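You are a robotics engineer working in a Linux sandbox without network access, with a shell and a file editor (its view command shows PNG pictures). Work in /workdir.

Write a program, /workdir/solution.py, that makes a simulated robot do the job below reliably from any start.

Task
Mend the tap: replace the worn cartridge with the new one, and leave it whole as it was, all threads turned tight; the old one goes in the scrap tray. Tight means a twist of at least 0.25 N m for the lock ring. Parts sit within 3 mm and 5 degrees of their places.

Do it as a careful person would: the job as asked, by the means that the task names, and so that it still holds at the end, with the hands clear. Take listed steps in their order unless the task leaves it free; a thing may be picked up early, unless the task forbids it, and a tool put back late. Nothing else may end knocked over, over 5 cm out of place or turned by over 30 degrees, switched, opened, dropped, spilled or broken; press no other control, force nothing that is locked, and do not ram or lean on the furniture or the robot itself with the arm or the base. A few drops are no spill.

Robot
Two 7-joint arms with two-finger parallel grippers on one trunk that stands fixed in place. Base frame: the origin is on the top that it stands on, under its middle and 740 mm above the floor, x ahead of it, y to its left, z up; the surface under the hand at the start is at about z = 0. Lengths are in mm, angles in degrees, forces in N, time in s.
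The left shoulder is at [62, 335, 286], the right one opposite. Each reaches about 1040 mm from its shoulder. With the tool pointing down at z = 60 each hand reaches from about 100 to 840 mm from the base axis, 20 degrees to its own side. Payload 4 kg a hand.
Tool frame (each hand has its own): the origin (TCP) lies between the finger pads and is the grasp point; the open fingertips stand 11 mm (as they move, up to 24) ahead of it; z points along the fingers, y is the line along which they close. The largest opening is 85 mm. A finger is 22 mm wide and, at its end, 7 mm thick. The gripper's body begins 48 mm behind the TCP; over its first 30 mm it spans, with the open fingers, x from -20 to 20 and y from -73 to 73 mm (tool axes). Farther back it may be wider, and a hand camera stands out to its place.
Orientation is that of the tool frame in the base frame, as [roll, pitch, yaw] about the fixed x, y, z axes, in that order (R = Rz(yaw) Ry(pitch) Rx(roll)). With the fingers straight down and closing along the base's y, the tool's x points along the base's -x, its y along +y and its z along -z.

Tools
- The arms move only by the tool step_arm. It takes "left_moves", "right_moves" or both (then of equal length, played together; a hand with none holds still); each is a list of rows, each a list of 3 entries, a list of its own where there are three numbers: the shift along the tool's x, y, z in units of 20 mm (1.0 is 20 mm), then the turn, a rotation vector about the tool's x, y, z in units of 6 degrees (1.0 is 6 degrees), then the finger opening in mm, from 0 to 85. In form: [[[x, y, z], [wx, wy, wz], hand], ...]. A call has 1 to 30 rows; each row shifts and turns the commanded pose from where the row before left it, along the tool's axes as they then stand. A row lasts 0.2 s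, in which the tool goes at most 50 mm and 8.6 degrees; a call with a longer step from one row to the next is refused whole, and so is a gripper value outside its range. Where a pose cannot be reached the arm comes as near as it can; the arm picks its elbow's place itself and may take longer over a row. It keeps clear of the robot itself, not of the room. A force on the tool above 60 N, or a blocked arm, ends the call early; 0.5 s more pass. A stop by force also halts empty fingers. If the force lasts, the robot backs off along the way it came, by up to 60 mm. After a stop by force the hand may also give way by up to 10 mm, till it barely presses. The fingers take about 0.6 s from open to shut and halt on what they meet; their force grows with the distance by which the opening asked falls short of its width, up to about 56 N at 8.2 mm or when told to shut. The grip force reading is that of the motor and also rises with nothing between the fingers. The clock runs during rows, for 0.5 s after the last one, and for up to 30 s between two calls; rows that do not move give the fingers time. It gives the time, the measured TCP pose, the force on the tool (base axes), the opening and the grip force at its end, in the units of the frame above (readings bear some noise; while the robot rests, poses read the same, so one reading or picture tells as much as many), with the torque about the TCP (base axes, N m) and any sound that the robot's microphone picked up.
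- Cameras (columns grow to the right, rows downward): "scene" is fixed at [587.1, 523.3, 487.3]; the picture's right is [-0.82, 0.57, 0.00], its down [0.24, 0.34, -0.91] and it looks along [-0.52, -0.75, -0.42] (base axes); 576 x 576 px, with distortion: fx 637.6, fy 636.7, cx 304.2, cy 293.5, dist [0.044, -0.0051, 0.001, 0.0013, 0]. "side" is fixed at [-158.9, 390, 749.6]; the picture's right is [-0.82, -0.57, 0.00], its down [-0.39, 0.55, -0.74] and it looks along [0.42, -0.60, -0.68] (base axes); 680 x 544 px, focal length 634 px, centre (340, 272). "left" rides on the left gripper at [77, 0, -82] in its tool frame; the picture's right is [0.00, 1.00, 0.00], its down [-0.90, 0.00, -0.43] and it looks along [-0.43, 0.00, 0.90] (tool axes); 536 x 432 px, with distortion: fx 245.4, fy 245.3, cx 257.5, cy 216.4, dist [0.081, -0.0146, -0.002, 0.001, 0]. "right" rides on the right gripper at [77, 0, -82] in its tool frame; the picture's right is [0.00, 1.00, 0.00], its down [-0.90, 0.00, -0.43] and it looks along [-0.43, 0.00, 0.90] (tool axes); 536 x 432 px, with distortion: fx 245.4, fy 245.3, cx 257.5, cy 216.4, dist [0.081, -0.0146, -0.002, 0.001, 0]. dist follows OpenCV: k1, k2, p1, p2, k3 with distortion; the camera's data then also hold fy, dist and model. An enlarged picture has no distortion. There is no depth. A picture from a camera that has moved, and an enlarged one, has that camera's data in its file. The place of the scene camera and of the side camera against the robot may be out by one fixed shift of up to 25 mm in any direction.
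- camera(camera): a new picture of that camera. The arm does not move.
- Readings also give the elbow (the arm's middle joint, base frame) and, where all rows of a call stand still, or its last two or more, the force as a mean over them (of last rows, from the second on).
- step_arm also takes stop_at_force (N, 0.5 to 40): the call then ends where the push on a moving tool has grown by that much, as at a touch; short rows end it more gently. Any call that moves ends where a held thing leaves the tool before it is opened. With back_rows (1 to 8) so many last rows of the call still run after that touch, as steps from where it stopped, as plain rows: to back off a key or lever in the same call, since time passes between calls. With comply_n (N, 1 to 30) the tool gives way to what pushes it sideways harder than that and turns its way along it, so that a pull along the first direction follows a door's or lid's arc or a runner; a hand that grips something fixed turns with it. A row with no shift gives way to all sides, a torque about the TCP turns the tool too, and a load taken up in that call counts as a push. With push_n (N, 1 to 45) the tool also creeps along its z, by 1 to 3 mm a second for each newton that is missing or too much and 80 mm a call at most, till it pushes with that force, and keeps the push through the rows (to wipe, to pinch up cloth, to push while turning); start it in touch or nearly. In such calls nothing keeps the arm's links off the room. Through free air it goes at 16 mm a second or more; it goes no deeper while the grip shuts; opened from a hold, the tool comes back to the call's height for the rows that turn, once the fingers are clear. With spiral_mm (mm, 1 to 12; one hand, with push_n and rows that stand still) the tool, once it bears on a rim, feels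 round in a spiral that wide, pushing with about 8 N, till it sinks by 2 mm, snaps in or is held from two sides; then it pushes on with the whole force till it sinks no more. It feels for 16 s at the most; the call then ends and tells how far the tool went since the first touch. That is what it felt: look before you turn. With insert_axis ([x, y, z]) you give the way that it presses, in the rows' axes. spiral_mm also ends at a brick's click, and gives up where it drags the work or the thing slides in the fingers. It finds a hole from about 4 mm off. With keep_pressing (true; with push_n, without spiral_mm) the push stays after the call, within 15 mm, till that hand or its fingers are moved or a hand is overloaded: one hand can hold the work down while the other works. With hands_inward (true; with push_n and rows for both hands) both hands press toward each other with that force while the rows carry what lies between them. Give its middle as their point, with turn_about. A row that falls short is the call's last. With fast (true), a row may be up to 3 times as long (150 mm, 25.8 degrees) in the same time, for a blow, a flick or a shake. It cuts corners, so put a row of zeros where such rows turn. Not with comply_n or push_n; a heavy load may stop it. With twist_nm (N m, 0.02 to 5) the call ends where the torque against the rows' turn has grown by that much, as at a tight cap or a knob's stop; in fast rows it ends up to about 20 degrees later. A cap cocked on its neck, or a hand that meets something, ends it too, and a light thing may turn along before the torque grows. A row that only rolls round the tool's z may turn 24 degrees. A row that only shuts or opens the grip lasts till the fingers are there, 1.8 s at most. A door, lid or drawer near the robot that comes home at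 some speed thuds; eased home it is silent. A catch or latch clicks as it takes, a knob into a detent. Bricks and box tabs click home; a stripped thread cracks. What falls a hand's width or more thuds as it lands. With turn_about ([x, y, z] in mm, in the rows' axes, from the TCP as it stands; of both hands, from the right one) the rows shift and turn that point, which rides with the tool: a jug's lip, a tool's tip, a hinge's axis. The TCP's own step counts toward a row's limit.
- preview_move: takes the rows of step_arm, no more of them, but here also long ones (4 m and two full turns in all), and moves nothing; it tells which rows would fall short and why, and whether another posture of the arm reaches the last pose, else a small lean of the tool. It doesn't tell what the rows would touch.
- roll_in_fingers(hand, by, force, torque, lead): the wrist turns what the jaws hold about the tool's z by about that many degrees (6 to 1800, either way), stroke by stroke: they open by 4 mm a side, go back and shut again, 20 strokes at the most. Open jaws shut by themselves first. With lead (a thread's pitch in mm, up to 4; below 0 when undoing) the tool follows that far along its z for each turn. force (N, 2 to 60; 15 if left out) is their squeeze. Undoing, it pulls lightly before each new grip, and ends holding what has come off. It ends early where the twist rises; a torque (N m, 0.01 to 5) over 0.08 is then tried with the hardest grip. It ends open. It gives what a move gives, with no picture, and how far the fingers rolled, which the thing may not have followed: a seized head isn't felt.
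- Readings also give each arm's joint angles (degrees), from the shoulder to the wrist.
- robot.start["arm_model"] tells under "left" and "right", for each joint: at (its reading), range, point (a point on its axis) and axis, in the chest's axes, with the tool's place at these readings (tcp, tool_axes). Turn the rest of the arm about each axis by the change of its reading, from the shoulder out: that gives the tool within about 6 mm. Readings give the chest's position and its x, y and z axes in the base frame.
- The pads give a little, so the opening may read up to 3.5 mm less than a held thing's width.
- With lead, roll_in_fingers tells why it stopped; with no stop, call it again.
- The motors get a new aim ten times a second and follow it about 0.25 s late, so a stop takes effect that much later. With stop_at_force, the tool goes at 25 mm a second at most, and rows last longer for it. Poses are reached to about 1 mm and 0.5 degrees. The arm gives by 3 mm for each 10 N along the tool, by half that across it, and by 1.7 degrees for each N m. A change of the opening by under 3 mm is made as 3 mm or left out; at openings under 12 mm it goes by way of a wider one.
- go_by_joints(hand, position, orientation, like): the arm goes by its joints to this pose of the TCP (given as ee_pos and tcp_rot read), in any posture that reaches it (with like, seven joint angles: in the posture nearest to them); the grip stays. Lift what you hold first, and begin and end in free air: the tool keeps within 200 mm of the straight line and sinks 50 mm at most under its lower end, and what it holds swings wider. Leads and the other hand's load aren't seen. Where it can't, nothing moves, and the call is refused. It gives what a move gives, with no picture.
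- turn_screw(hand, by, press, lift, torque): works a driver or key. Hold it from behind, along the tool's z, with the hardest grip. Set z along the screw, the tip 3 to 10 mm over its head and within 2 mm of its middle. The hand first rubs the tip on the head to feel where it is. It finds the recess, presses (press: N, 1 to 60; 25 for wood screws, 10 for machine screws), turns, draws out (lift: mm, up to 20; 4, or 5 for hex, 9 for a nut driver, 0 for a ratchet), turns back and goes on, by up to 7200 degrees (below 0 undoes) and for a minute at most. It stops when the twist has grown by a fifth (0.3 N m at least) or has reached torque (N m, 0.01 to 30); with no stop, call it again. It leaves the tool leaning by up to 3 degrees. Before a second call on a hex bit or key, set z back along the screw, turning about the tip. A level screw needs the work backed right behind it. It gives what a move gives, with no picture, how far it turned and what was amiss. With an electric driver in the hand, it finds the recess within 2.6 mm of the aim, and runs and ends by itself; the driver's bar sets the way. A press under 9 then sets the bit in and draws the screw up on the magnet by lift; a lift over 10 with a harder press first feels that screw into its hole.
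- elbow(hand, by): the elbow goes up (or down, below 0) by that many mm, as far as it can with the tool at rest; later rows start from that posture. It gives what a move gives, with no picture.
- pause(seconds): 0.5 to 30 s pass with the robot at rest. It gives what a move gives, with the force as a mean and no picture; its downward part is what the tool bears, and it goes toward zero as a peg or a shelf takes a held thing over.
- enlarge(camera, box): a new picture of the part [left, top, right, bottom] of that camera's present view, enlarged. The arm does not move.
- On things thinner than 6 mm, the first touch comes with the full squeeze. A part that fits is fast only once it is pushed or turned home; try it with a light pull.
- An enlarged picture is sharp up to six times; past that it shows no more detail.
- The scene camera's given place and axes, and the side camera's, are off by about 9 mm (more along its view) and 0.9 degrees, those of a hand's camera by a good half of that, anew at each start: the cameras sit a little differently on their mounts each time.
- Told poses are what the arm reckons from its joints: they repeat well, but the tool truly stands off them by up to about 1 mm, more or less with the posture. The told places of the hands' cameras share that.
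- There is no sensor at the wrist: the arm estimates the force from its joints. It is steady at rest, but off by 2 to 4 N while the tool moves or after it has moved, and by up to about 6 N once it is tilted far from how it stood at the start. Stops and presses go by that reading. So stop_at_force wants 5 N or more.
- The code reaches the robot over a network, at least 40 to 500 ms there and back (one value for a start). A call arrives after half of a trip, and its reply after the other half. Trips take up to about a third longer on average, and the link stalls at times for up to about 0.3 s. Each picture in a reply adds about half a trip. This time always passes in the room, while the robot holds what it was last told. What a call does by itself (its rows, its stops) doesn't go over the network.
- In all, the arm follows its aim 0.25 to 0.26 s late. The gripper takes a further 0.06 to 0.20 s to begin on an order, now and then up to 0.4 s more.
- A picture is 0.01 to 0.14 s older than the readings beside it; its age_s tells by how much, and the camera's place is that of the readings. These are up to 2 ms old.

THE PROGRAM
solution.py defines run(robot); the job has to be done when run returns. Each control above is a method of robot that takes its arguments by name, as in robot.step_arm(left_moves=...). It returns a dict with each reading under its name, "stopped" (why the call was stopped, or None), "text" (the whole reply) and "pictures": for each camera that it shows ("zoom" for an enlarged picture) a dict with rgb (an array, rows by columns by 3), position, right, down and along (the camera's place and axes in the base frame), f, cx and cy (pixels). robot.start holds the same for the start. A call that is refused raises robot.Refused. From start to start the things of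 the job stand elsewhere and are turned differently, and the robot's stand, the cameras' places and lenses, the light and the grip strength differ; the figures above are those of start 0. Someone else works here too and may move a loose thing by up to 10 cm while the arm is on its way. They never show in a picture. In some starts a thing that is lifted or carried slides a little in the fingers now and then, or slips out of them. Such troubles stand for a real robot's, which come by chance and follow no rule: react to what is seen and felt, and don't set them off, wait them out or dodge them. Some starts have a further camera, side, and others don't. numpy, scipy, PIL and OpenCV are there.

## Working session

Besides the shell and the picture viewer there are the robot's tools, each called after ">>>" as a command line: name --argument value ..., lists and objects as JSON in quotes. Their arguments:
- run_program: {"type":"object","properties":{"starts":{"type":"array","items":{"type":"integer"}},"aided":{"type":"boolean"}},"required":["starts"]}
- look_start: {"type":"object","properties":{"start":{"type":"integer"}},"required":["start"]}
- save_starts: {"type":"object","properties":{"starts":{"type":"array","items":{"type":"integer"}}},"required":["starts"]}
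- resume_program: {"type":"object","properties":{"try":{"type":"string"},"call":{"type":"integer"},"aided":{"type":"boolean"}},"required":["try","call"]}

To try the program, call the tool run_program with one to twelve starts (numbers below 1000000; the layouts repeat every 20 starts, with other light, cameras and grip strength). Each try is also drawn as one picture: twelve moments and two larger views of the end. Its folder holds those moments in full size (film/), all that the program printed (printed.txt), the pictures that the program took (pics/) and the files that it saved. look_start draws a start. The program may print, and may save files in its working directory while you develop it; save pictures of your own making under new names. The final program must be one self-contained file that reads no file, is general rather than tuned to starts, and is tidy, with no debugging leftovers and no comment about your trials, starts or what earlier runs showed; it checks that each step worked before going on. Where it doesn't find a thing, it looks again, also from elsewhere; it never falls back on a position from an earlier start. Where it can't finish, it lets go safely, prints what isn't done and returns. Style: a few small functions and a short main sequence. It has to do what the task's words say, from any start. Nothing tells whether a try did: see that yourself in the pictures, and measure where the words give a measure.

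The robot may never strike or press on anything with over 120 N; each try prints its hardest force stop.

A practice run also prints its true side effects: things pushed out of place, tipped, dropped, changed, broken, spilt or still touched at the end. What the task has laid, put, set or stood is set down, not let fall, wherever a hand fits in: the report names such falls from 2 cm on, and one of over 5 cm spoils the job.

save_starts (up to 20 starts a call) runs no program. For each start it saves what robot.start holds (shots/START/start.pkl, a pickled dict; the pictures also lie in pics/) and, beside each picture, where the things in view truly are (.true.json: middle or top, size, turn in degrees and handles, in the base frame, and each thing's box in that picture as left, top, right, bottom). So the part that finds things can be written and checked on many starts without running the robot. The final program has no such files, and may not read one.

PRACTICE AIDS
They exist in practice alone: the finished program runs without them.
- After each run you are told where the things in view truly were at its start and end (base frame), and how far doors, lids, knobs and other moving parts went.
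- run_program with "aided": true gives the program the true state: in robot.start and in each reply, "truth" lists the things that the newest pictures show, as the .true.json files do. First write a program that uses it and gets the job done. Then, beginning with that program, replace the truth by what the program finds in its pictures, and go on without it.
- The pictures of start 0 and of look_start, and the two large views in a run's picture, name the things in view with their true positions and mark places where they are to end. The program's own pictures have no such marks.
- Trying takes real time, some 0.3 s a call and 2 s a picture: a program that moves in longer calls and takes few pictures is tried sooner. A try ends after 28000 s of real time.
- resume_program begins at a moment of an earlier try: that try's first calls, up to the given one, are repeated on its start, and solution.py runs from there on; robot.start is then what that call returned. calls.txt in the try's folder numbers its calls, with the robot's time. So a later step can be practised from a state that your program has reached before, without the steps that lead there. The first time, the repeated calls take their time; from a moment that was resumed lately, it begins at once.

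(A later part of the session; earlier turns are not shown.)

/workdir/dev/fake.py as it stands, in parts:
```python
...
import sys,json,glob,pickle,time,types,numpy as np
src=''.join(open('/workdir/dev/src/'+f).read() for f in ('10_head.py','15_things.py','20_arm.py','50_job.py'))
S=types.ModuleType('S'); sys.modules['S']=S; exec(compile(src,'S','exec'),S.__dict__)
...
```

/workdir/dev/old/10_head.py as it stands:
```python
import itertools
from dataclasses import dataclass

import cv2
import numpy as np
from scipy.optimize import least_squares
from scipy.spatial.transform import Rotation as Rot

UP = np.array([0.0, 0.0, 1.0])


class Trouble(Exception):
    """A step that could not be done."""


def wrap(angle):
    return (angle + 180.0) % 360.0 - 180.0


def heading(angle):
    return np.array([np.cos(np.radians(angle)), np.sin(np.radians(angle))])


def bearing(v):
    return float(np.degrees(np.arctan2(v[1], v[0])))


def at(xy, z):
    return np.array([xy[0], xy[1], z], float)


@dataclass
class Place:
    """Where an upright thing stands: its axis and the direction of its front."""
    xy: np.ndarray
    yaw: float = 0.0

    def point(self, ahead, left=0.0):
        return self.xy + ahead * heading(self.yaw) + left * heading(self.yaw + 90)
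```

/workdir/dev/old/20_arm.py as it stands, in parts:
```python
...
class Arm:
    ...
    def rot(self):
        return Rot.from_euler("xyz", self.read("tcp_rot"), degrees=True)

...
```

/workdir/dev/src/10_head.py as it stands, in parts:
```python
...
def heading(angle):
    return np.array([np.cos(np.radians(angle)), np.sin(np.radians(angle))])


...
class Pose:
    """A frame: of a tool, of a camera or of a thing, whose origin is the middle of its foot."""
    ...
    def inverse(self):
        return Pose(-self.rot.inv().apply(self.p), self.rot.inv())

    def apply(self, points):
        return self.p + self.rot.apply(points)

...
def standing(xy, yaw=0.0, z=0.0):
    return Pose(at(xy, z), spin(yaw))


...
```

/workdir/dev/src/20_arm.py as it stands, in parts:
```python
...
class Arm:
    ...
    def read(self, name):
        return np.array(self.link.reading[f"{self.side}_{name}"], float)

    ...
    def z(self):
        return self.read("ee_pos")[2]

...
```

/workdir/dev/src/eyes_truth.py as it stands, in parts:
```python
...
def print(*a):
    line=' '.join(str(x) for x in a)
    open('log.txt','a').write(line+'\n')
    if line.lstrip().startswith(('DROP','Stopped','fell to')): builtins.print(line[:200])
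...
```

>>> run_program --starts '[109,111,113,114,116,117,118,119,120,122,130,135]' --aided true

```text
start 109: the program ran to its end; ended at 661 s after 392 calls; force stops 0; side effects: none; picture: runs/023_start109/film.png
truly, at the start (base frame, mm): new cartridge middle [209.0, -233.0, 36.0], turned 121.0 degrees; dome cover middle [290.0, -50.0, 110.0], turned -90.0 degrees; tap lever middle [290.0, -16.0, 144.0], turned -90.0 degrees; faucet scrap top [270.0, 195.0, 4.0], turned -90.0 degrees; leaflet middle [531.0, 50.0, 133.0], turned -93.0 degrees; tap body middle [290.0, -22.0, 55.0], turned -90.0 degrees; scrap tray middle [270.0, 195.0, 15.0], turned -90.0 degrees
truly, at the end (base frame, mm): new cartridge middle [292.0, -50.0, 106.0], turned -90.0 degrees; dome cover middle [290.0, -50.0, 110.0], turned -90.0 degrees; tap lever middle [290.0, -16.0, 144.0], turned -90.0 degrees; worn cartridge middle [271.0, 198.0, 40.0], turned 0.0 degrees; faucet scrap top [270.0, 195.0, 4.0], turned -90.0 degrees; tap body middle [290.0, -22.0, 55.0], turned -90.0 degrees; leaflet middle [531.0, 50.0, 133.0], turned -93.0 degrees; scrap tray middle [270.0, 195.0, 15.0], turned -90.0 degrees

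start 111: the program ran to its end; ended at 636 s after 398 calls; force stops 0; side effects: none; picture: runs/023_start111/film.png
truly, at the start (base frame, mm): new cartridge middle [258.0, -208.0, 36.0], turned 86.0 degrees; dome cover middle [240.0, 0.0, 110.0], turned -90.0 degrees; tap lever middle [240.0, 34.0, 144.0], turned -90.0 degrees; faucet scrap top [220.0, 245.0, 4.0], turned -90.0 degrees; leaflet middle [508.0, -85.0, 133.0], turned -85.0 degrees; tap body middle [240.0, 28.0, 55.0], turned -90.0 degrees; scrap tray middle [220.0, 245.0, 15.0], turned -90.0 degrees
truly, at the end (base frame, mm): new cartridge middle [242.0, -1.0, 105.0], turned -90.0 degrees; dome cover middle [240.0, -2.0, 110.0], turned -90.0 degrees; tap lever middle [240.0, 32.0, 144.0], turned -90.0 degrees; worn cartridge middle [220.0, 247.0, 40.0], turned 0.0 degrees; faucet scrap top [220.0, 245.0, 4.0], turned -90.0 degrees; tap body middle [240.0, 26.0, 55.0], turned -90.0 degrees; leaflet middle [508.0, -85.0, 133.0], turned -85.0 degrees; scrap tray middle [220.0, 245.0, 15.0], turned -90.0 degrees

start 113: the program ran to its end; ended at 549 s after 338 calls; force stops 0; side effects: none; picture: runs/023_start113/film.png
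truly, at the start (base frame, mm): new cartridge middle [175.0, -78.0, 36.0], turned 125.0 degrees; dome cover middle [290.0, 50.0, 110.0], turned -90.0 degrees; tap lever middle [290.0, 84.0, 144.0], turned -90.0 degrees; faucet scrap top [270.0, 295.0, 4.0], turned -90.0 degrees; leaflet middle [562.0, 160.0, 133.0], turned -105.0 degrees; tap body middle [290.0, 78.0, 55.0], turned -90.0 degrees; scrap tray middle [270.0, 295.0, 15.0], turned -90.0 degrees
truly, at the end (base frame, mm): new cartridge middle [290.0, 48.0, 105.0], turned -90.0 degrees; lock ring middle [288.0, 48.0, 107.0], turned -17.0 degrees; dome cover middle [288.0, 48.0, 110.0], turned -90.0 degrees; tap lever middle [288.0, 82.0, 144.0], turned -90.0 degrees; worn cartridge middle [270.0, 296.0, 40.0], turned 0.0 degrees; faucet scrap top [270.0, 295.0, 4.0], turned -90.0 degrees; tap body middle [288.0, 76.0, 55.0], turned -90.0 degrees; leaflet middle [562.0, 160.0, 133.0], turned -105.0 degrees; scrap tray middle [270.0, 295.0, 15.0], turned -90.0 degrees

start 114: the program ran to its end; ended at 542 s after 355 calls; force stops 0; side effects: none; picture: runs/023_start114/film.png
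truly, at the start (base frame, mm): new cartridge middle [433.0, -124.0, 36.0], turned -37.0 degrees; dome cover middle [290.0, 0.0, 110.0], turned -90.0 degrees; tap lever middle [290.0, 34.0, 144.0], turned -90.0 degrees; faucet scrap top [270.0, 245.0, 4.0], turned -90.0 degrees; scrap tray middle [270.0, 245.0, 15.0], turned -90.0 degrees; leaflet middle [637.0, 92.0, 133.0], turned -82.0 degrees; tap body middle [290.0, 28.0, 55.0], turned -90.0 degrees
truly, at the end (base frame, mm): new cartridge middle [292.0, 0.0, 105.0], turned -90.0 degrees; lock ring middle [290.0, 0.0, 107.0], turned -21.0 degrees; dome cover middle [290.0, 0.0, 110.0], turned -90.0 degrees; tap lever middle [290.0, 34.0, 144.0], turned -90.0 degrees; worn cartridge middle [269.0, 246.0, 40.0], turned 0.0 degrees; faucet scrap top [270.0, 245.0, 4.0], turned -90.0 degrees; tap body middle [290.0, 28.0, 55.0], turned -90.0 degrees; scrap tray middle [270.0, 245.0, 15.0], turned -90.0 degrees; leaflet middle [637.0, 92.0, 133.0], turned -82.0 degrees
   DROP lock ring 336.7 [ 399.8 -239.1  172.2]
   fell to {'name': 'lock ring', 'centre': [381.0, -247.0, 8.0], 'size': [50.0, 50.0, 15.0], 'yaw': 111.0, 'tilt': 0, 'foot_top_z': [0.0, 15.0]}

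start 116: the program ran to its end; ended at 636 s after 377 calls; force stops 0; side effects: none; picture: runs/023_start116/film.png
truly, at the start (base frame, mm): new cartridge middle [123.0, -245.0, 36.0], turned -121.0 degrees; dome cover middle [240.0, 0.0, 110.0], turned -90.0 degrees; tap lever middle [240.0, 34.0, 144.0], turned -90.0 degrees; faucet scrap top [220.0, 245.0, 4.0], turned -90.0 degrees; leaflet middle [521.0, 75.0, 133.0], turned -93.0 degrees; scrap tray middle [220.0, 245.0, 15.0], turned -90.0 degrees; tap body middle [240.0, 28.0, 55.0], turned -90.0 degrees; masking tape middle [650.0, 520.0, 13.0], turned -103.0 degrees
truly, at the end (base frame, mm): new cartridge middle [241.0, 0.0, 106.0], turned -90.0 degrees; lock ring middle [240.0, 0.0, 107.0], turned -7.0 degrees; dome cover middle [240.0, 0.0, 110.0], turned -90.0 degrees; tap lever middle [240.0, 33.0, 144.0], turned -90.0 degrees; worn cartridge middle [220.0, 247.0, 40.0], turned 0.0 degrees; faucet scrap top [220.0, 245.0, 4.0], turned -90.0 degrees; tap body middle [240.0, 28.0, 55.0], turned -90.0 degrees; leaflet middle [521.0, 75.0, 133.0], turned -93.0 degrees; scrap tray middle [220.0, 245.0, 15.0], turned -90.0 degrees

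start 117: the program ran to its end; ended at 301 s after 201 calls; force stops 0; side effects: none; picture: runs/023_start117/film.png
truly, at the start (base frame, mm): new cartridge middle [231.0, -235.0, 36.0], turned 20.0 degrees; dome cover middle [290.0, -50.0, 110.0], turned -90.0 degrees; tap lever middle [290.0, -16.0, 144.0], turned -90.0 degrees; faucet scrap top [270.0, 195.0, 4.0], turned -90.0 degrees; leaflet middle [566.0, -26.0, 133.0], turned -89.0 degrees; scrap tray middle [270.0, 195.0, 15.0], turned -90.0 degrees; tap body middle [290.0, -22.0, 55.0], turned -90.0 degrees
truly, at the end (base frame, mm): new cartridge middle [270.0, -282.0, 19.0], turned 38.0 degrees; lock ring middle [341.0, -380.0, 8.0], turned 112.0 degrees; dome cover middle [420.0, -299.0, 12.0], turned -90.0 degrees; tap lever middle [347.0, -199.0, 18.0], turned 0.0 degrees; worn cartridge middle [270.0, 197.0, 40.0], turned 0.0 degrees; faucet scrap top [270.0, 195.0, 4.0], turned -90.0 degrees; tap body middle [290.0, -22.0, 55.0], turned -90.0 degrees
   DROP new cartridge 292.0 [ 235.8 -235.3  236.2]
   fell to {'name': 'new cartridge', 'centre': [270.0, -282.0, 19.0], 'size': [35.0, 38.0, 71.0], 'yaw': 38.0, 'tilt': 90, 'foot_top_z': [-5.0, 43.0]}
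   fell to {'name': 'new cartridge', 'centre': [270.0, -282.0, 19.0], 'size': [35.0, 38.0, 71.0], 'yaw': 38.0, 'tilt': 90, 'foot_top_z': [-5.0, 43.0]}
Stopped: not upright on the table. Not done: fit the new cartridge, fit the lock ring, fit the dome, fit the lever

start 118: the program ran to its end; ended at 601 s after 364 calls; force stops 0; side effects: none; picture: runs/023_start118/film.png
truly, at the start (base frame, mm): new cartridge middle [234.0, -319.0, 36.0], turned 14.0 degrees; dome cover middle [190.0, -50.0, 110.0], turned -90.0 degrees; tap lever middle [190.0, -16.0, 144.0], turned -90.0 degrees; faucet scrap top [170.0, 195.0, 4.0], turned -90.0 degrees; leaflet middle [480.0, -25.0, 133.0], turned -83.0 degrees; tap body middle [190.0, -22.0, 55.0], turned -90.0 degrees; scrap tray middle [170.0, 195.0, 15.0], turned -90.0 degrees
truly, at the end (base frame, mm): new cartridge middle [190.0, -53.0, 105.0], turned -92.0 degrees; dome cover middle [189.0, -52.0, 110.0], turned -92.0 degrees; tap lever middle [346.0, -72.0, 18.0], turned -89.0 degrees; worn cartridge middle [170.0, 197.0, 40.0], turned 0.0 degrees; faucet scrap top [170.0, 195.0, 4.0], turned -90.0 degrees; leaflet middle [480.0, -25.0, 133.0], turned -83.0 degrees; tap body middle [189.0, -24.0, 55.0], turned -91.0 degrees
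Stopped: no way to get the fingers round the lever. Not done: fit the lever

start 119: the program ran to its end; ended at 627 s after 340 calls; force stops 0; side effects: none; picture: runs/023_start119/film.png
truly, at the start (base frame, mm): new cartridge middle [83.0, -154.0, 36.0], turned 92.0 degrees; dome cover middle [190.0, -150.0, 110.0], turned -90.0 degrees; tap lever middle [190.0, -116.0, 144.0], turned -90.0 degrees; faucet scrap top [170.0, 95.0, 4.0], turned -90.0 degrees; small enamel tin middle [600.0, -670.0, 36.0], turned -77.0 degrees; leaflet middle [419.0, -16.0, 133.0], turned -84.0 degrees
truly, at the end (base frame, mm): new cartridge middle [190.0, -150.0, 105.0], turned -91.0 degrees; dome cover middle [189.0, -150.0, 110.0], turned -91.0 degrees; tap lever middle [190.0, -117.0, 144.0], turned -91.0 degrees; worn cartridge middle [171.0, 96.0, 40.0], turned 0.0 degrees; faucet scrap top [170.0, 95.0, 4.0], turned -90.0 degrees; tap body middle [189.0, -122.0, 55.0], turned -91.0 degrees; leaflet middle [419.0, -16.0, 133.0], turned -84.0 degrees; scrap tray middle [170.0, 95.0, 15.0], turned -90.0 degrees

start 120: the program ran to its end; ended at 604 s after 394 calls; force stops 0; side effects: none; picture: runs/023_start120/film.png
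truly, at the start (base frame, mm): new cartridge middle [117.0, -151.0, 36.0], turned 156.0 degrees; dome cover middle [240.0, -100.0, 110.0], turned -90.0 degrees; tap lever middle [240.0, -66.0, 144.0], turned -90.0 degrees; faucet scrap top [220.0, 145.0, 4.0], turned -90.0 degrees; leaflet middle [512.0, -49.0, 133.0], turned -84.0 degrees; small enamel tin middle [650.0, -620.0, 36.0], turned -77.0 degrees; tap body middle [240.0, -72.0, 55.0], turned -90.0 degrees
truly, at the end (base frame, mm): new cartridge middle [242.0, -102.0, 106.0], turned -90.0 degrees; dome cover middle [240.0, -102.0, 110.0], turned -90.0 degrees; tap lever middle [240.0, -68.0, 144.0], turned -90.0 degrees; worn cartridge middle [220.0, 147.0, 40.0], turned 0.0 degrees; faucet scrap top [220.0, 145.0, 4.0], turned -90.0 degrees; tap body middle [240.0, -74.0, 55.0], turned -90.0 degrees; leaflet middle [512.0, -49.0, 133.0], turned -84.0 degrees; scrap tray middle [220.0, 145.0, 15.0], turned -90.0 degrees
   DROP new cartridge 356.1 [ 119.8 -146.   112.5]
   fell to {'name': 'new cartridge', 'centre': [120.0, -152.0, 36.0], 'size': [35.0, 38.0, 71.0], 'yaw': 157.0, 'tilt': 0, 'foot_top_z': [0.0, 71.0]}

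start 122: the program ran to its end; ended at 418 s after 246 calls; force stops 0; side effects: none; picture: runs/023_start122/film.png
truly, at the start (base frame, mm): new cartridge middle [7.0, -183.0, 36.0], turned -43.0 degrees; dome cover middle [190.0, -50.0, 110.0], turned -90.0 degrees; tap lever middle [190.0, -16.0, 144.0], turned -90.0 degrees; faucet scrap top [170.0, 195.0, 4.0], turned -90.0 degrees; leaflet middle [487.0, -97.0, 133.0], turned -78.0 degrees; small enamel tin middle [600.0, -570.0, 36.0], turned -77.0 degrees; tap body middle [190.0, -22.0, 55.0], turned -90.0 degrees; scrap tray middle [170.0, 195.0, 15.0], turned -90.0 degrees
truly, at the end (base frame, mm): new cartridge middle [66.0, -22.0, 17.0], turned -35.0 degrees; lock ring middle [400.0, -400.0, 8.0], turned 107.0 degrees; dome cover middle [341.0, -300.0, 12.0], turned -91.0 degrees; tap lever middle [321.0, -145.0, 18.0], turned -90.0 degrees; worn cartridge middle [170.0, 197.0, 40.0], turned 0.0 degrees; faucet scrap top [170.0, 195.0, 4.0], turned -90.0 degrees; tap body middle [190.0, -24.0, 55.0], turned -90.0 degrees; leaflet middle [487.0, -97.0, 133.0], turned -78.0 degrees; scrap tray middle [170.0, 195.0, 15.0], turned -90.0 degrees
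   DROP new cartridge 410.0 [121.4 -98.4 261.1]
   fell to {'name': 'new cartridge', 'centre': [66.0, -22.0, 17.0], 'size': [35.0, 38.0, 71.0], 'yaw': -35.0, 'tilt': 90, 'foot_top_z': [-8.0, 42.0]}
Stopped: no clear way for the hand. Not done: fit the new cartridge, fit the lock ring, fit the dome, fit the lever

start 130: the program ran to its end; ended at 643 s after 374 calls; force stops 0; side effects: none; picture: runs/023_start130/film.png
truly, at the start (base frame, mm): new cartridge middle [78.0, -174.0, 36.0], turned 116.0 degrees; dome cover middle [240.0, -100.0, 110.0], turned -90.0 degrees; tap lever middle [240.0, -66.0, 144.0], turned -90.0 degrees; faucet scrap top [220.0, 145.0, 4.0], turned -90.0 degrees; leaflet middle [508.0, -186.0, 133.0], turned -93.0 degrees; tap body middle [240.0, -72.0, 55.0], turned -90.0 degrees; scrap tray middle [220.0, 145.0, 15.0], turned -90.0 degrees; small enamel tin middle [650.0, -620.0, 36.0], turned -77.0 degrees
truly, at the end (base frame, mm): new cartridge middle [241.0, -101.0, 106.0], turned -91.0 degrees; dome cover middle [240.0, -101.0, 110.0], turned -90.0 degrees; tap lever middle [240.0, -68.0, 144.0], turned -90.0 degrees; worn cartridge middle [221.0, 147.0, 40.0], turned 0.0 degrees; faucet scrap top [220.0, 145.0, 4.0], turned -90.0 degrees; tap body middle [240.0, -73.0, 55.0], turned -90.0 degrees; leaflet middle [508.0, -186.0, 133.0], turned -93.0 degrees; scrap tray middle [220.0, 145.0, 15.0], turned -90.0 degrees

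start 135: the program ran to its end; ended at 626 s after 370 calls; force stops 0; side effects: none; picture: runs/023_start135/film.png
truly, at the start (base frame, mm): new cartridge middle [273.0, -88.0, 36.0], turned -11.0 degrees; dome cover middle [240.0, 50.0, 110.0], turned -90.0 degrees; tap lever middle [240.0, 84.0, 144.0], turned -90.0 degrees; faucet scrap top [220.0, 295.0, 4.0], turned -90.0 degrees; leaflet middle [418.0, -26.0, 133.0], turned -91.0 degrees; scrap tray middle [220.0, 295.0, 15.0], turned -90.0 degrees; tap body middle [240.0, 78.0, 55.0], turned -90.0 degrees
truly, at the end (base frame, mm): new cartridge middle [241.0, 51.0, 105.0], turned -90.0 degrees; lock ring middle [240.0, 50.0, 107.0], turned -40.0 degrees; dome cover middle [240.0, 50.0, 110.0], turned -90.0 degrees; tap lever middle [240.0, 84.0, 144.0], turned -90.0 degrees; worn cartridge middle [220.0, 296.0, 40.0], turned 0.0 degrees; faucet scrap top [220.0, 295.0, 4.0], turned -90.0 degrees; tap body middle [240.0, 78.0, 55.0], turned -90.0 degrees; leaflet middle [418.0, -26.0, 133.0], turned -91.0 degrees; scrap tray middle [220.0, 295.0, 15.0], turned -90.0 degrees
```

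```bash
cd /workdir; grep -h "SLID\|DROP\|MOVED" runs/023_*/log.txt | cut -c1-190 | head -70; echo; grep -h swing runs/023_*/log.txt | awk '{print $3}' | sort -n | uniq -c | awk '{printf "%s:%s ",$2,$1}'; echo; grep -c swing runs/023_*/log.txt | tr '\n' ' '; grep -h '!!' runs/023_*/log.txt | grep -v "first touch" | cut -c1-200 | head
```

```text
   SLID 388.5 new cartridge [-0.7 -0.1 -0.7  0.5  6. ] hand [ 238.8 -179.8  253.2] op 8.8 52.3
   SLID 392.4 new cartridge [ 0.6  0.   0.  -0.1 -6. ] hand [305.7 -50.3 255. ] op 8.8 51.7
   MOVED 610.8 tap lever [332.0, -203.0, 18.0] -30.0 -> [303.0, -262.0, 18.0] -21.0 0 hand [ 359.2 -219.6   98.5]
   MOVED 610.8 tap lever [303.0, -262.0, 18.0] -21.0 -> [301.0, -267.0, 18.0] -20.0 0 hand [ 359.2 -219.6   98.5]
   SLID 99.3 lever [-0.3  0.9  2.7  0.5  4. ] hand [440.1 -20.2  67.9] op 48.0 52.5
   MOVED 103.5 tap lever [440.0, 14.0, 18.0] -89.0 -> [441.0, 12.0, 18.0] -90.0 0 hand [440.8 -20.3  24.8]
   SLID 336.7 lock ring [ 1.700e+00  2.040e+01  1.498e+02 -1.000e-01  0.000e+00] hand [ 399.8 -239.1  172.2] op 0.0 20.2
   DROP lock ring 336.7 [ 399.8 -239.1  172.2]
   SLID 292.0 new cartridge [ 48.2  56.8 165.3  18.   90. ] hand [ 235.8 -235.3  236.2] op 0.0 47.7
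   DROP new cartridge 292.0 [ 235.8 -235.3  236.2]
   MOVED 596.2 tap lever [321.0, -146.0, 18.0] -90.0 -> [331.0, -114.0, 18.0] -89.0 0 hand [ 319.7 -180.2   97.7]
   MOVED 596.2 tap lever [331.0, -114.0, 18.0] -89.0 -> [342.0, -85.0, 18.0] -89.0 0 hand [ 319.7 -180.2   97.7]
   MOVED 598.1 tap lever [342.0, -85.0, 18.0] -89.0 -> [346.0, -72.0, 18.0] -89.0 0 hand [ 318.9 -180.7  300.1]
   SLID 324.1 new cartridge [ 0.3 -0.3 -0.2 -0.3  9. ] hand [ 171.6 -294.4  226.8] op 8.8 56.4
   SLID 330.9 new cartridge [  0.2   0.2   0.7   0.2 -10. ] hand [ 300.6 -504.2  226.4] op 8.8 56.8
   SLID 196.9 dome [-0.8 -0.3 -5.7 -0.3 -1. ] hand [ 381.8 -337.9  203.8] op 55.6 42.3
   MOVED 202.8 dome cover [380.0, -340.0, 16.0] -90.0 -> [380.0, -342.0, 12.0] -91.0 0 hand [ 380.9 -341.7   20.1]
   SLID 334.4 worn cartridge [-0.1  0.5  2.6 -1.1  0. ] hand [220.6 145.5 226.1] op 8.8 43.4
   SLID 339.3 worn cartridge [0.3 0.  3.2 0.5 0. ] hand [219.2 145.9 102.3] op 8.8 44.2
   DROP new cartridge 356.1 [ 119.8 -146.   112.5]
   SLID 340.0 lock ring [-0.6  0.6  2.5  0.7  0. ] hand [ 398.4 -401.5  204. ] op 50.2 47.8
   SLID 410.0 new cartridge [ 100.5  -37.2  166.2 -120.6   86. ] hand [121.4 -98.4 261.1] op 0.0 38.7
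   DROP new cartridge 410.0 [121.4 -98.4 261.1]
   MOVED 412.2 new cartridge [112.0, -63.0, 20.0] 167.0 -> [66.0, -22.0, 17.0] -35.0 90 hand [121.3 -98.5 261. ]
   SLID 389.1 new cartridge [-0.8 -1.3 -0.1 -0.9 24. ] hand [ 144.8 -136.8  244.3] op 9.2 44.9
   SLID 394.8 new cartridge [  0.    0.8   0.2   0.2 -25. ] hand [ 212.8 -101.   245.4] op 8.8 44.6
   MOVED 247.6 lock ring [240.0, 50.0, 116.0] -24.0 -> [240.0, 50.0, 113.0] -22.0 0 hand [240.   49.6 131.2]
   MOVED 510.9 dome cover [500.0, -320.0, 12.0] 45.0 -> [441.0, -301.0, 12.0] 45.0 0 hand [ 500.3 -319.6   57.8]

1.6:7 1.7:11 1.8:18 1.9:25 2.0:20 2.1:18 2.2:8 2.3:11 2.4:16 2.5:15 2.6:13 2.7:7 2.8:7 2.9:1 3.1:4 3.2:9 3.3:4 3.4:2 3.5:1 3.7:2 3.8:1 3.9:3 4.0:3 4.9:1 5.2:1 5.3:1 5.8:1 5.9:1 6.2:1 7.1:1 7.3:1 7.4:1 7.5:3 7.6:1 7.7:1 7.8:1 8.2:1 8.9:1 9.0:2 12.1:1 12.2:2 12.3:2 12.4:3 12.5:1 12.6:1 13.1:1 13.2:1 
runs/023_start109/log.txt:21 runs/023_start111/log.txt:24 runs/023_start113/log.txt:18 runs/023_start114/log.txt:16 runs/023_start116/log.txt:19 runs/023_start117/log.txt:11 runs/023_start118/log.txt:25 runs/023_start119/log.txt:21 runs/023_start120/log.txt:22 runs/023_start122/log.txt:18 runs/023_start130/log.txt:20 runs/023_start135/log.txt:22    !! 336.7 [ 399.8 -239.1  172.2] ['stopped in row 4 (right hand): the held thing left the tool; the commanded pose is now the measured one']
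   !! 292.0 [ 235.8 -235.3  236.2] ['stopped in row 4 (right hand): the held thing left the tool; the commanded pose is now the measured one']
   !! 1.4 [ 436.4 -631.9  310.2] ['left hand out of reach, approached as far as the arm can: row 2 (row 2: joint 6 at its end (1 is at the shoulder); short by 9.0 mm and 1.0 degrees)']
   !! 356.1 [ 119.8 -146.   112.5] ['stopped in row 3 (right hand): the held thing left the tool; the commanded pose is now the measured one']
   !! 410.0 [121.4 -98.4 261.1] ['heard: thud', 'stopped in row 6 (right hand): the held thing left the tool; the commanded pose is now the measured one']
```

```bash
cd /workdir; cat > dev/src/12_shapes.py <<'EOF'


# ---------------------------------------------------------------- shapes

class Solid:
    """A closed profile of (out, up) points swept round a rectangle, or round a point for a turned part.

    `half` gives the rectangle's half sides, `slope` its rise along x, `step` the spacing of edge points.
    """

    def __init__(self, profile, half=(0, 0), middle=(0, 0), slope=0.0, colour=None, step=2.0, drawn=True):
        self.half, self.middle, self.slope, self.colour = np.array(half), np.array(middle), slope, colour
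        profile = np.array(profile, float)
        self.section = np.zeros((4 * int(profile[:, 1].max() + 3), 4 * int(profile[:, 0].max() + 3)), np.uint8)
        cv2.fillPoly(self.section, [np.rint(4 * profile + [0, 4]).astype(np.int32)], 1)
        self.section = cv2.erode(self.section, np.ones((3, 3))).astype(bool)
        self.edges = self.edge_points(profile, step)[:None if drawn else 0]
        size = self.half + profile[:, 0].max()
        trial = np.random.default_rng(0).uniform([*-size, 0], [*size, profile[:, 1].max()], (2000, 3))
        trial = self.placed(trial)
        self.flesh = trial[self.holds(trial)][:40 if colour else 0]

    def placed(self, points):
        return points + np.stack([0 * points[..., 0] + self.middle[0], 0 * points[..., 0] + self.middle[1],
                                  self.slope * points[..., 0]], axis=-1)

    def holds(self, points):
        flat = points[..., :2] - self.middle
        out = np.linalg.norm(np.maximum(np.abs(flat) - self.half, 0), axis=-1)
        up = points[..., 2] - self.slope * flat[..., 0] + 1
        rows, columns = self.section.shape
        return self.section[np.clip(4 * up + 0.5, 0, rows - 1).astype(int), np.minimum(4 * out + 0.5, columns - 1).astype(int)]

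    def edge_points(self, profile, step):
        """Points on the edges of its faces: place, direction and the normals of the two faces that meet there."""
        angles = np.concatenate([np.linspace(a, a + 90, 13 if profile[:, 0].max() > 3 else 2) for a in range(0, 360, 90)])
        corners = np.repeat([[1, 1], [-1, 1], [-1, -1], [1, -1]], len(angles) // 4, axis=0) * self.half
        flat = corners + profile[:, None, :1] * heading(angles).T
        grid = self.placed(np.dstack([flat, np.repeat(profile[:, 1:], len(angles), axis=1)]))
        run = np.roll(profile, -1, axis=0) - profile
        outward = heading((angles + np.r_[angles[1:], 360]) / 2).T
        normals = np.dstack([run[:, None, 1:] * outward, np.repeat(-run[:, :1], len(angles), axis=1)])
        normals[..., 0] -= self.slope * normals[..., 2]
        normals /= np.linalg.norm(normals, axis=-1, keepdims=True)
        solid = np.broadcast_to(profile[:, :1] > 0, grid.shape[:2])
        edges = np.vstack([np.stack([grid, np.roll(grid, -1, axis) - grid, normals, np.roll(normals, 1, 1 - axis)], 2)[solid]
                           for axis in (1, 0)])
        length = np.linalg.norm(edges[:, 1], axis=1)
        ends = np.cumsum(length)
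        marks = np.arange(step / 2, ends[-1], step)
        i = np.searchsorted(ends, marks)
        points = edges[i]
        points[:, 1] /= length[i, None]
        points[:, 0] += points[:, 1] * (marks - ends[i] + length[i])[:, None]
        return points


def outline(solids, eye):
    """The edge points of a shape that show from `eye`, each with the normal of the plane through edge and eye."""
    edges = np.vstack([solid.edges for solid in solids])
    facing = np.einsum("ij,ikj->ik", eye - edges[:, 0], edges[:, 2:]) > 0
    sharp = np.einsum("ij,ij->i", edges[:, 2], edges[:, 3]) < 0.85
    edges = edges[(facing[:, 0] != facing[:, 1]) | (sharp & facing[:, 0])]
    rays = eye - edges[:, 0]
    rays /= np.linalg.norm(rays, axis=1, keepdims=True)
    way = edges[:, :1] + rays[:, None] * np.geomspace(0.8, 110, 18)[:, None]
    shown = ~np.any([solid.holds(way).any(axis=1) for solid in solids], axis=0)
    shown &= np.abs(np.einsum("ij,ij->i", edges[:, 1], rays)) < 0.95
    return edges[shown, 0], np.cross(edges[shown, 1], rays[shown])


def post(radius, bottom, top, hole=0):
    return [(hole, bottom), (radius, bottom), (radius, top), (hole, top)]
EOF
cat > dev/src/30_view.py <<'EOF'


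# ---------------------------------------------------------------- fitting shapes to pictures

def twist(six):
    return Pose(six[:3], Rot.from_rotvec(six[3:], degrees=True))


class View:
    """An enlarged picture and the pose of the camera that took it."""

    def __init__(self, shot, mount):
        axes = np.array([shot["right"], shot["down"], shot["along"]], float).T
        self.camera = Pose(np.array(shot["position"], float), Rot.from_matrix(axes)) * mount
        self.f, self.centre = shot["f"], np.array([shot["cx"], shot["cy"]]) - PIXEL
        self.light = cv2.GaussianBlur(np.log(np.asarray(shot["rgb"], np.float32) + 25), (0, 0), 1.0)
        dx, dy = (cv2.Sobel(self.light, -1, *axis) for axis in ((1, 0), (0, 1)))
        self.grain = np.dstack([(dx * dx - dy * dy).sum(axis=2), (2 * dx * dy).sum(axis=2)])
        self.contrast = np.linalg.norm(self.grain, axis=2) ** 0.5
        self.faint = max(3 * np.percentile(self.contrast, 30), 0.08)

    def pixels(self, seen):
        """Pixels of points that are given in the camera's frame."""
        return self.centre + self.f * seen[..., :2] / np.maximum(seen[..., 2:], 1)

    def match(self, shape, seen, reach):
        """Looks across each edge of a shape, whose pose is given in the camera's frame, for an edge of the picture.

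        Gives the points, the planes through the eye in which the edges were found, and how plain they were.
        """
        points, normals = outline(shape, seen.inverse().p)
        spots, across = self.pixels(seen.apply(points)), seen.rot.apply(normals)[:, :2]
        inside = np.all((spots > 4) & (spots < np.array(self.contrast.shape[::-1]) - 5), axis=1)
        points, spots, across = points[inside], spots[inside], across[inside]
        if not len(points):
            return points, points, np.zeros(0)
        across /= np.linalg.norm(across, axis=1, keepdims=True)
        span = np.maximum(reach * self.f / seen.apply(points)[:, 2:], 1.5)
        steps = np.arange(-int(span.max()) - 2, int(span.max()) + 3)
        line = (spots[:, None] + steps[:, None] * across[:, None]).astype(np.float32)
        doubled = np.c_[across[:, 0] ** 2 - across[:, 1] ** 2, 2 * across[:, 0] * across[:, 1]]
        grain = cv2.remap(self.grain, line, None, cv2.INTER_LINEAR)
        along = np.einsum("ijk,ik->ij", grain, doubled)
        edge = np.sqrt(np.maximum(along, 0))
        before, here, after = edge[:, :-2], edge[:, 1:-1], edge[:, 2:]
        peak = (here > before) & (here >= after) & (along > 0.75 * np.linalg.norm(grain, axis=2))[:, 1:-1]
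        offset = steps[1:-1] + 0.5 * (after - before) / np.maximum(2 * here - before - after, 1e-6)
        plain = peak * (here > self.faint) * (np.abs(offset) < span) * here / (here + 2 * self.faint)
        best = np.arange(len(points)), np.argmax(plain * np.exp(-(offset / span) ** 2), axis=1)
        found = (spots + np.where(plain[best] > 0, offset[best], 0)[:, None] * across - self.centre) / self.f
        planes = np.c_[across, -np.sum(across * found, axis=1)]
        return points, planes / np.linalg.norm(planes, axis=1, keepdims=True), plain[best]

    def agreement(self, shape, pose, reach=0.6):
        """The share of a shape's edges that the picture shows where they should be."""
        plain = self.match(shape, self.camera.inverse() * pose, reach)[2]
        return np.count_nonzero(plain) / max(len(plain), 30)


def refine(views, shape, pose, slack, reaches=(3, 2, 1.2, 0.8, 0.6), mount_slack=(0,) * 6):
    """Draws a shape onto the edges in the pictures; gives its pose and the correction of the camera's mount.

    The slacks say how far each may be expected to be off, along and about its own x, y and z.
    """
    slack, x = np.array([*slack, *mount_slack], float), np.zeros(12)

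    def seen(x):
        thing, mount = pose * twist((x * slack)[:6]), twist((x * slack)[6:])
        return [(view.camera * mount).inverse() * thing for view in views]

    def misses(x):
        return np.concatenate([np.einsum("ij,ij->i", s.apply(m[0]), m[1]) for s, m in zip(seen(x), matches)])

    for reach in reaches:
        matches = [view.match(shape, s, reach) for view, s in zip(views, seen(x))]
        miss, plain = misses(x), np.concatenate([m[2] for m in matches])
        slopes = np.transpose([(misses(x + d) - miss) * 100 if s else 0 * miss for d, s in zip(np.eye(12) / 100, slack)])
        change = np.zeros(12)
        for _ in range(6):
            weighted = slopes.T * (plain / (1 + (3 * (miss + slopes @ change) / reach) ** 2))
            change = -np.linalg.solve(weighted @ slopes + np.eye(12), weighted @ miss + x)
        x = x + change
    return pose * twist((x * slack)[:6]), twist((x * slack)[6:])
EOF
cat > dev/vis.py <<'EOF'
"""Offline harness for the perception code."""
import sys,json,glob,types,time,pickle,os,numpy as np,cv2
FILES=['10_head.py','12_shapes.py','15_things.py','20_arm.py','30_view.py']
S=types.ModuleType('S'); sys.modules['S']=S; S.PIXEL=0.5
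exec(compile(''.join(open('/workdir/dev/src/'+f).read() for f in FILES),'S','exec'),S.__dict__)
from S import *
np.set_printoptions(precision=2,suppress=True,linewidth=200)
NOMOUNT=Pose(np.zeros(3),Rot.identity())
TN={'new cartridge':'new cartridge','worn cartridge':'worn cartridge','lever':'tap lever','dome':'dome cover','lock ring':'lock ring','tap':'tap body','scrap tray':'faucet scrap','leaflet':'leaflet'}
def true(T,name):
    t=T[TN[name]]; c=t.get('centre') or t['top']; xy=np.array(c[:2]); yaw=t['yaw']; z=t.get('foot_top_z',[0])[0] if name not in('tap','scrap tray','leaflet') else 0
    if name=='tap': return standing(xy+28*heading(yaw),yaw+180)
    if name=='lever': return standing(xy+33.6*heading(yaw),yaw+180,z)
    if 'cartridge' in name: return standing(xy-1.3*heading(yaw+90),yaw+90,z)
    if name=='leaflet': return standing(xy,yaw+90)
    return standing(xy,yaw+180,z)
def load(d):
    log=json.load(open(d+'/log.json')); fs=[f for f in sorted(glob.glob(d+'/pics/*.png')) if '/000_' not in f]
    assert len(log)==len(fs),(d,len(log),len(fs))
    for l,f in zip(log,fs): l['file']=f; l['tool']=Pose(np.array(l['p']),Rot.from_euler('xyz',l['rot'],degrees=True))
    return log
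def shot(l):
    f=l if isinstance(l,str) else l['file']
    j=json.load(open(f.replace('.png','.json'))); im=cv2.imread(f)[...,::-1]
    if 'dist' in j:
        K=np.array([[j['f'],0,j['cx']-.5],[0,j['fy'],j['cy']-.5],[0,0,1]]); K2=K.copy(); K2[1,1]=j['f']
        im=cv2.undistort(np.ascontiguousarray(im),K,np.array(j['dist'],float),None,K2)
    j['rgb']=im; return j
def view(l,mount=NOMOUNT):
    s=shot(l); v=View(s,mount); v.rgb=s['rgb']; return v
def draw(v,items,scale=1,text=''):
    im=cv2.resize(np.ascontiguousarray(v.rgb[...,::-1]),None,fx=scale,fy=scale,interpolation=cv2.INTER_CUBIC)
    for k,(shape,pose) in enumerate(items):
        seen=v.camera.inverse()*pose; P,_=outline(shape,seen.inverse().p)
        for u in (v.pixels(seen.apply(P))+.5)*scale-.5:
            if abs(u).max()<5000: cv2.circle(im,tuple(np.rint(u*16).astype(int).tolist()),int(16*1.1),[(255,0,255),(0,255,255),(0,255,0)][k%3],-1,cv2.LINE_AA,4)
    cv2.putText(im,text,(3,14),0,0.5,(0,255,255),1,cv2.LINE_AA)
    return im
def tile(ims,cols,out='/workdir/v/t.png',h=None):
    if h: ims=[cv2.resize(i,None,fx=h/i.shape[0],fy=h/i.shape[0],interpolation=cv2.INTER_AREA) for i in ims]
    H=max(i.shape[0] for i in ims); W=max(i.shape[1] for i in ims)
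    ims=[np.pad(i,((0,H-i.shape[0]),(0,W-i.shape[1]),(0,0))) for i in ims]
    while len(ims)%cols: ims.append(np.zeros_like(ims[0]))
    cv2.imwrite(out,np.vstack([np.hstack(ims[i:i+cols]) for i in range(0,len(ims),cols)]))
def six(p): return np.r_[p.p,p.rot.as_rotvec(degrees=True)]
RUNS=sorted(glob.glob('/workdir/runs/021_*')+glob.glob('/workdir/runs/023_*'))
EOF
cat > v/g1.py <<'EOF'
import sys; sys.path.insert(0,'/workdir/dev')
from vis import *
def shapes():
    plate=Solid(post(1,0,14),half=(71,53),step=4)
    body=Solid(post(28,14,98),drawn=False)
    spout=Solid(post(1,60,82),half=(52,16),middle=(75,0),slope=0.15,drawn=False)
    dome=Solid(post(28,98,118),drawn=False)
    hub=Solid([(0,125),(24,125),(24,148),(21.5,151),(0,151)])
    handle=Solid(post(1,147,155),half=(34,9),middle=(56,0),slope=0.15,drawn=False)
    dots=[Solid(post(2.6,150,151.4),middle=(13,y),step=1) for y in(4,-4)]
    return [plate,body,spout,dome,hub,handle,*dots]
sh=shapes()
log=load(RUNS[2]); L=[l for l in log if l['tag'].startswith('cal')]
V=[view(l) for l in L]; tap=true(L[0]['truth'],'tap')
t=time.time()
p,m=refine(V,sh,tap,(.01,.01,0,0,0,.1),(12,8,6,4,3,2,1.2,.8),(5,5,5,.5,.5,.5)); print(six(p),six(m),time.time()-t)
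V=[view(l,m) for l in L]
print([round(v.agreement(sh,p),2) for v in V],[round(v.faint,2) for v in V])
tile([draw(v,[(sh,p)]) for v in V[:6]],3)
EOF
python3 v/g1.py
```

```text
[190.   -50.     0.     0.     0.    90.01] [ 6.38  4.8   8.6   0.22 -0.07 -0.15] 0.42850565910339355
[np.float64(0.56), np.float64(0.49), np.float64(0.45), np.float64(0.42), np.float64(0.55), np.float64(0.6), np.float64(0.64), np.float64(0.57)] [np.float32(0.09), np.float32(0.09), np.float32(0.1), 0.08, np.float32(0.08), 0.08, np.float32(0.09), np.float32(0.1)]
```

View /workdir/v/t.png

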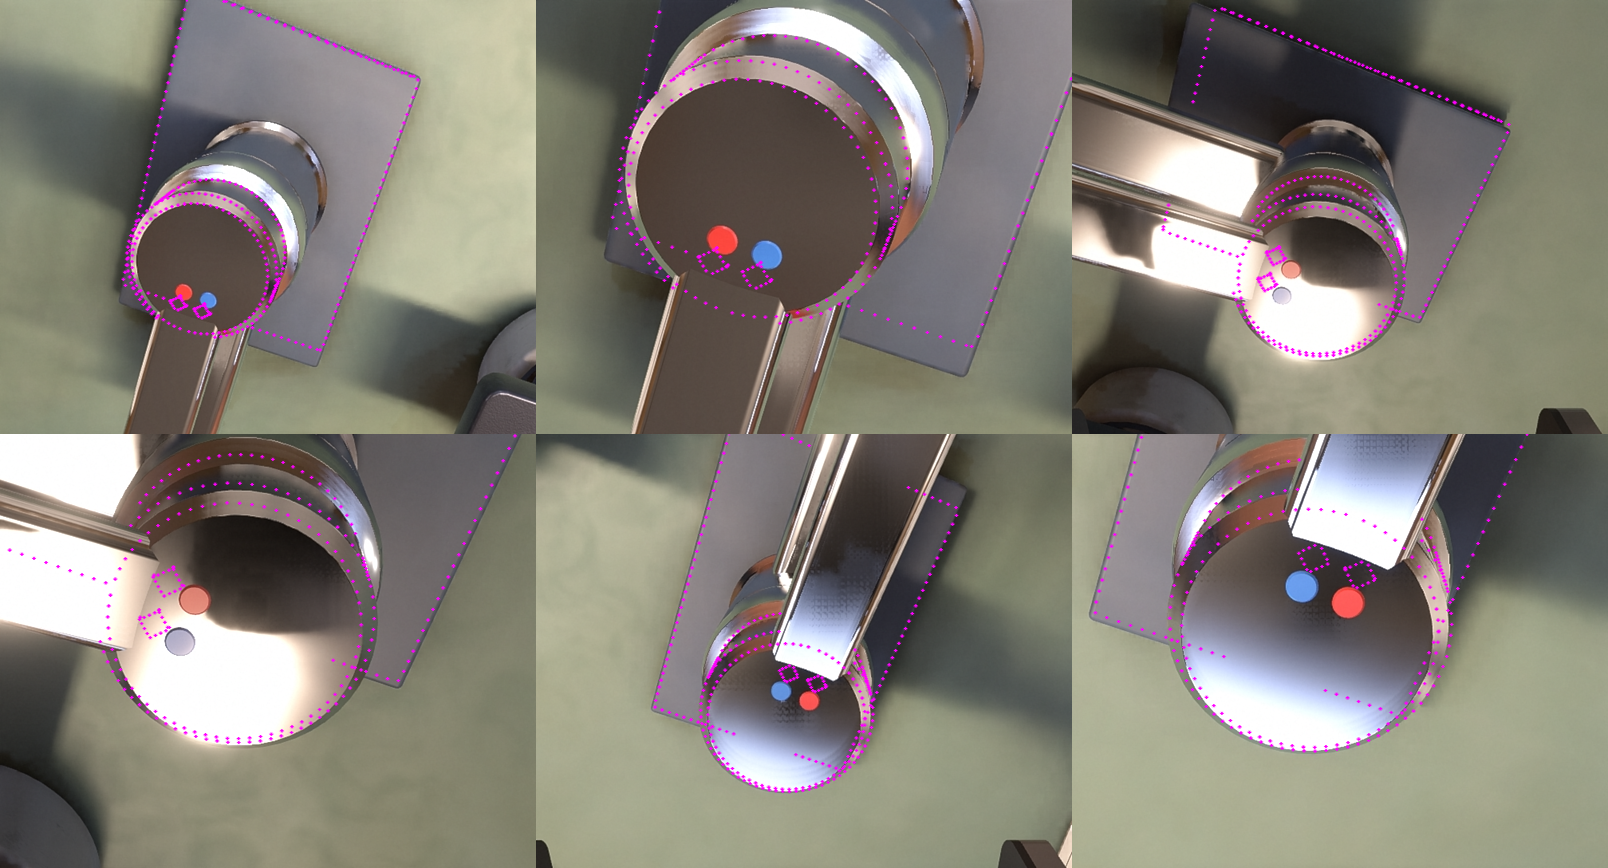

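```bash
cd /workdir; sed -i 's/np.geomspace(0.8, 110, 18)/np.r_[0.8, 1.6, 3, 5, 8:40:4, 40:170:10]/; s/13 if profile\[:, 0\].max() > 3 else 2/13 if profile[:, 0].max() > 2 else 2/' dev/src/12_shapes.py
cat > v/g2.py <<'EOF'
import sys; sys.path.insert(0,'/workdir/dev')
from vis import *
from scipy.optimize import least_squares
from scipy import ndimage as ni
obs=[]
for ri,d in enumerate(RUNS):
    log=load(d)
    for l in log:
        if l['tag']!='cal': continue
        v=view(l); tap=true(l['truth'],'tap'); rgb=cv2.GaussianBlur(v.rgb.astype(np.float32),(0,0),1.5)
        got=[]
        for k,(y,sc) in enumerate(((-4,rgb[...,0]-np.maximum(rgb[...,1],rgb[...,2])),(4,rgb[...,2]-rgb[...,0]))):
            seen=v.camera.inverse()*tap; P=seen.apply([10,y,151.]); u=v.pixels(P); r=2.6*v.f/P[2]
            yy,xx=np.mgrid[:sc.shape[0],:sc.shape[1]]; near=np.hypot(xx-u[0],yy-u[1])<4.5*r
            s=cv2.GaussianBlur(sc,(0,0),r/2)-cv2.GaussianBlur(sc,(0,0),r*1.3); s[~near]=-1e9; j=np.unravel_index(s.argmax(),s.shape)
            m=(sc>sc[j]*0.6+0.4*np.median(sc[near])); lab,_=ni.label(m); b=lab==lab[j]
            if sc[j]>50 and 0.7<b.sum()/(np.pi*r*r)<1.25: obs.append((ri,k,v.camera,(np.array([xx[b].mean(),yy[b].mean()])-v.centre)/v.f,tap,np.sqrt(b.sum()/np.pi)/v.f*P[2]))
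print(len(obs),np.median([o[5] for o in obs]))
n=len(RUNS); sg=np.array([4,4,4,.4,.4,.4,.4,.4,.3])
def res(x):
    d,s,h=x[:3]; X=x[3:].reshape(n,9); out=[]
    M=[twist((r*sg)[:6]) for r in X]; T=[twist(np.r_[(r*sg)[6:8],0,0,0,(r*sg)[8]]) for r in X]
    for ri,k,cam,uv,tap,_ in obs:
        P=((cam*M[ri]).inverse()*tap*T[ri]).apply([d,s*(2*k-1),h]); out+=list((P[:2]-uv*P[2])/0.15)
    return np.r_[out,x[3:]]
import scipy.sparse as sp
Sp=sp.lil_matrix((2*len(obs)+9*n,3+9*n)); Sp[:,:3]=1
for i,o in enumerate(obs): Sp[2*i:2*i+2,3+9*o[0]:12+9*o[0]]=1
for i in range(9*n): Sp[2*len(obs)+i,3+i]=1
r=least_squares(res,np.r_[10,4,151,np.zeros(9*n)],jac_sparsity=Sp,loss='soft_l1',f_scale=2,max_nfev=40)
print(r.x[:3],'rms',np.sqrt(np.mean(r.fun[:2*len(obs)]**2))*.15); X=r.x[3:].reshape(n,9)*sg; print(X[:8]); print(X.mean(0),X.std(0))
pickle.dump({d:x for d,x in zip(RUNS,X)},open('v/mounts.pkl','wb'))
EOF
time python3 v/g2.py
```

```text
165 2.453898003402099
[  8.76   4.02 150.3 ] rms 0.05926197504856093
[[ 1.86  3.19 -3.05  0.04  0.41  0.32 -0.17  0.85  0.04]
 [ 2.2  -3.09  0.88  0.41 -0.21  0.3   0.77  0.29  0.07]
 [ 5.62  2.1   7.36 -0.42  0.16  0.01 -0.31  0.63  0.08]
 [-5.06 -1.94  3.1   0.11 -0.19  0.05  0.06 -0.81  0.03]
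 [ 0.22 -1.33 -9.71 -0.08 -0.5  -0.1  -0.03  1.02  0.09]
 [-0.68  0.57 -0.14  0.05 -0.25  0.12  0.65  0.99  0.1 ]
 [ 0.84  1.94  0.15 -0.02  0.    0.19  0.09  0.68  0.1 ]
 [ 2.19  0.25 -3.95  0.3  -0.19  0.35  0.92  0.81  0.1 ]]
[-0.53 -0.66 -0.55  0.07 -0.02  0.11  0.04  0.09  0.04] [3.3  2.91 4.61 0.31 0.24 0.19 0.5  0.59 0.04]
real	0m11.637s
user	0m11.321s
sys	0m0.206s
```

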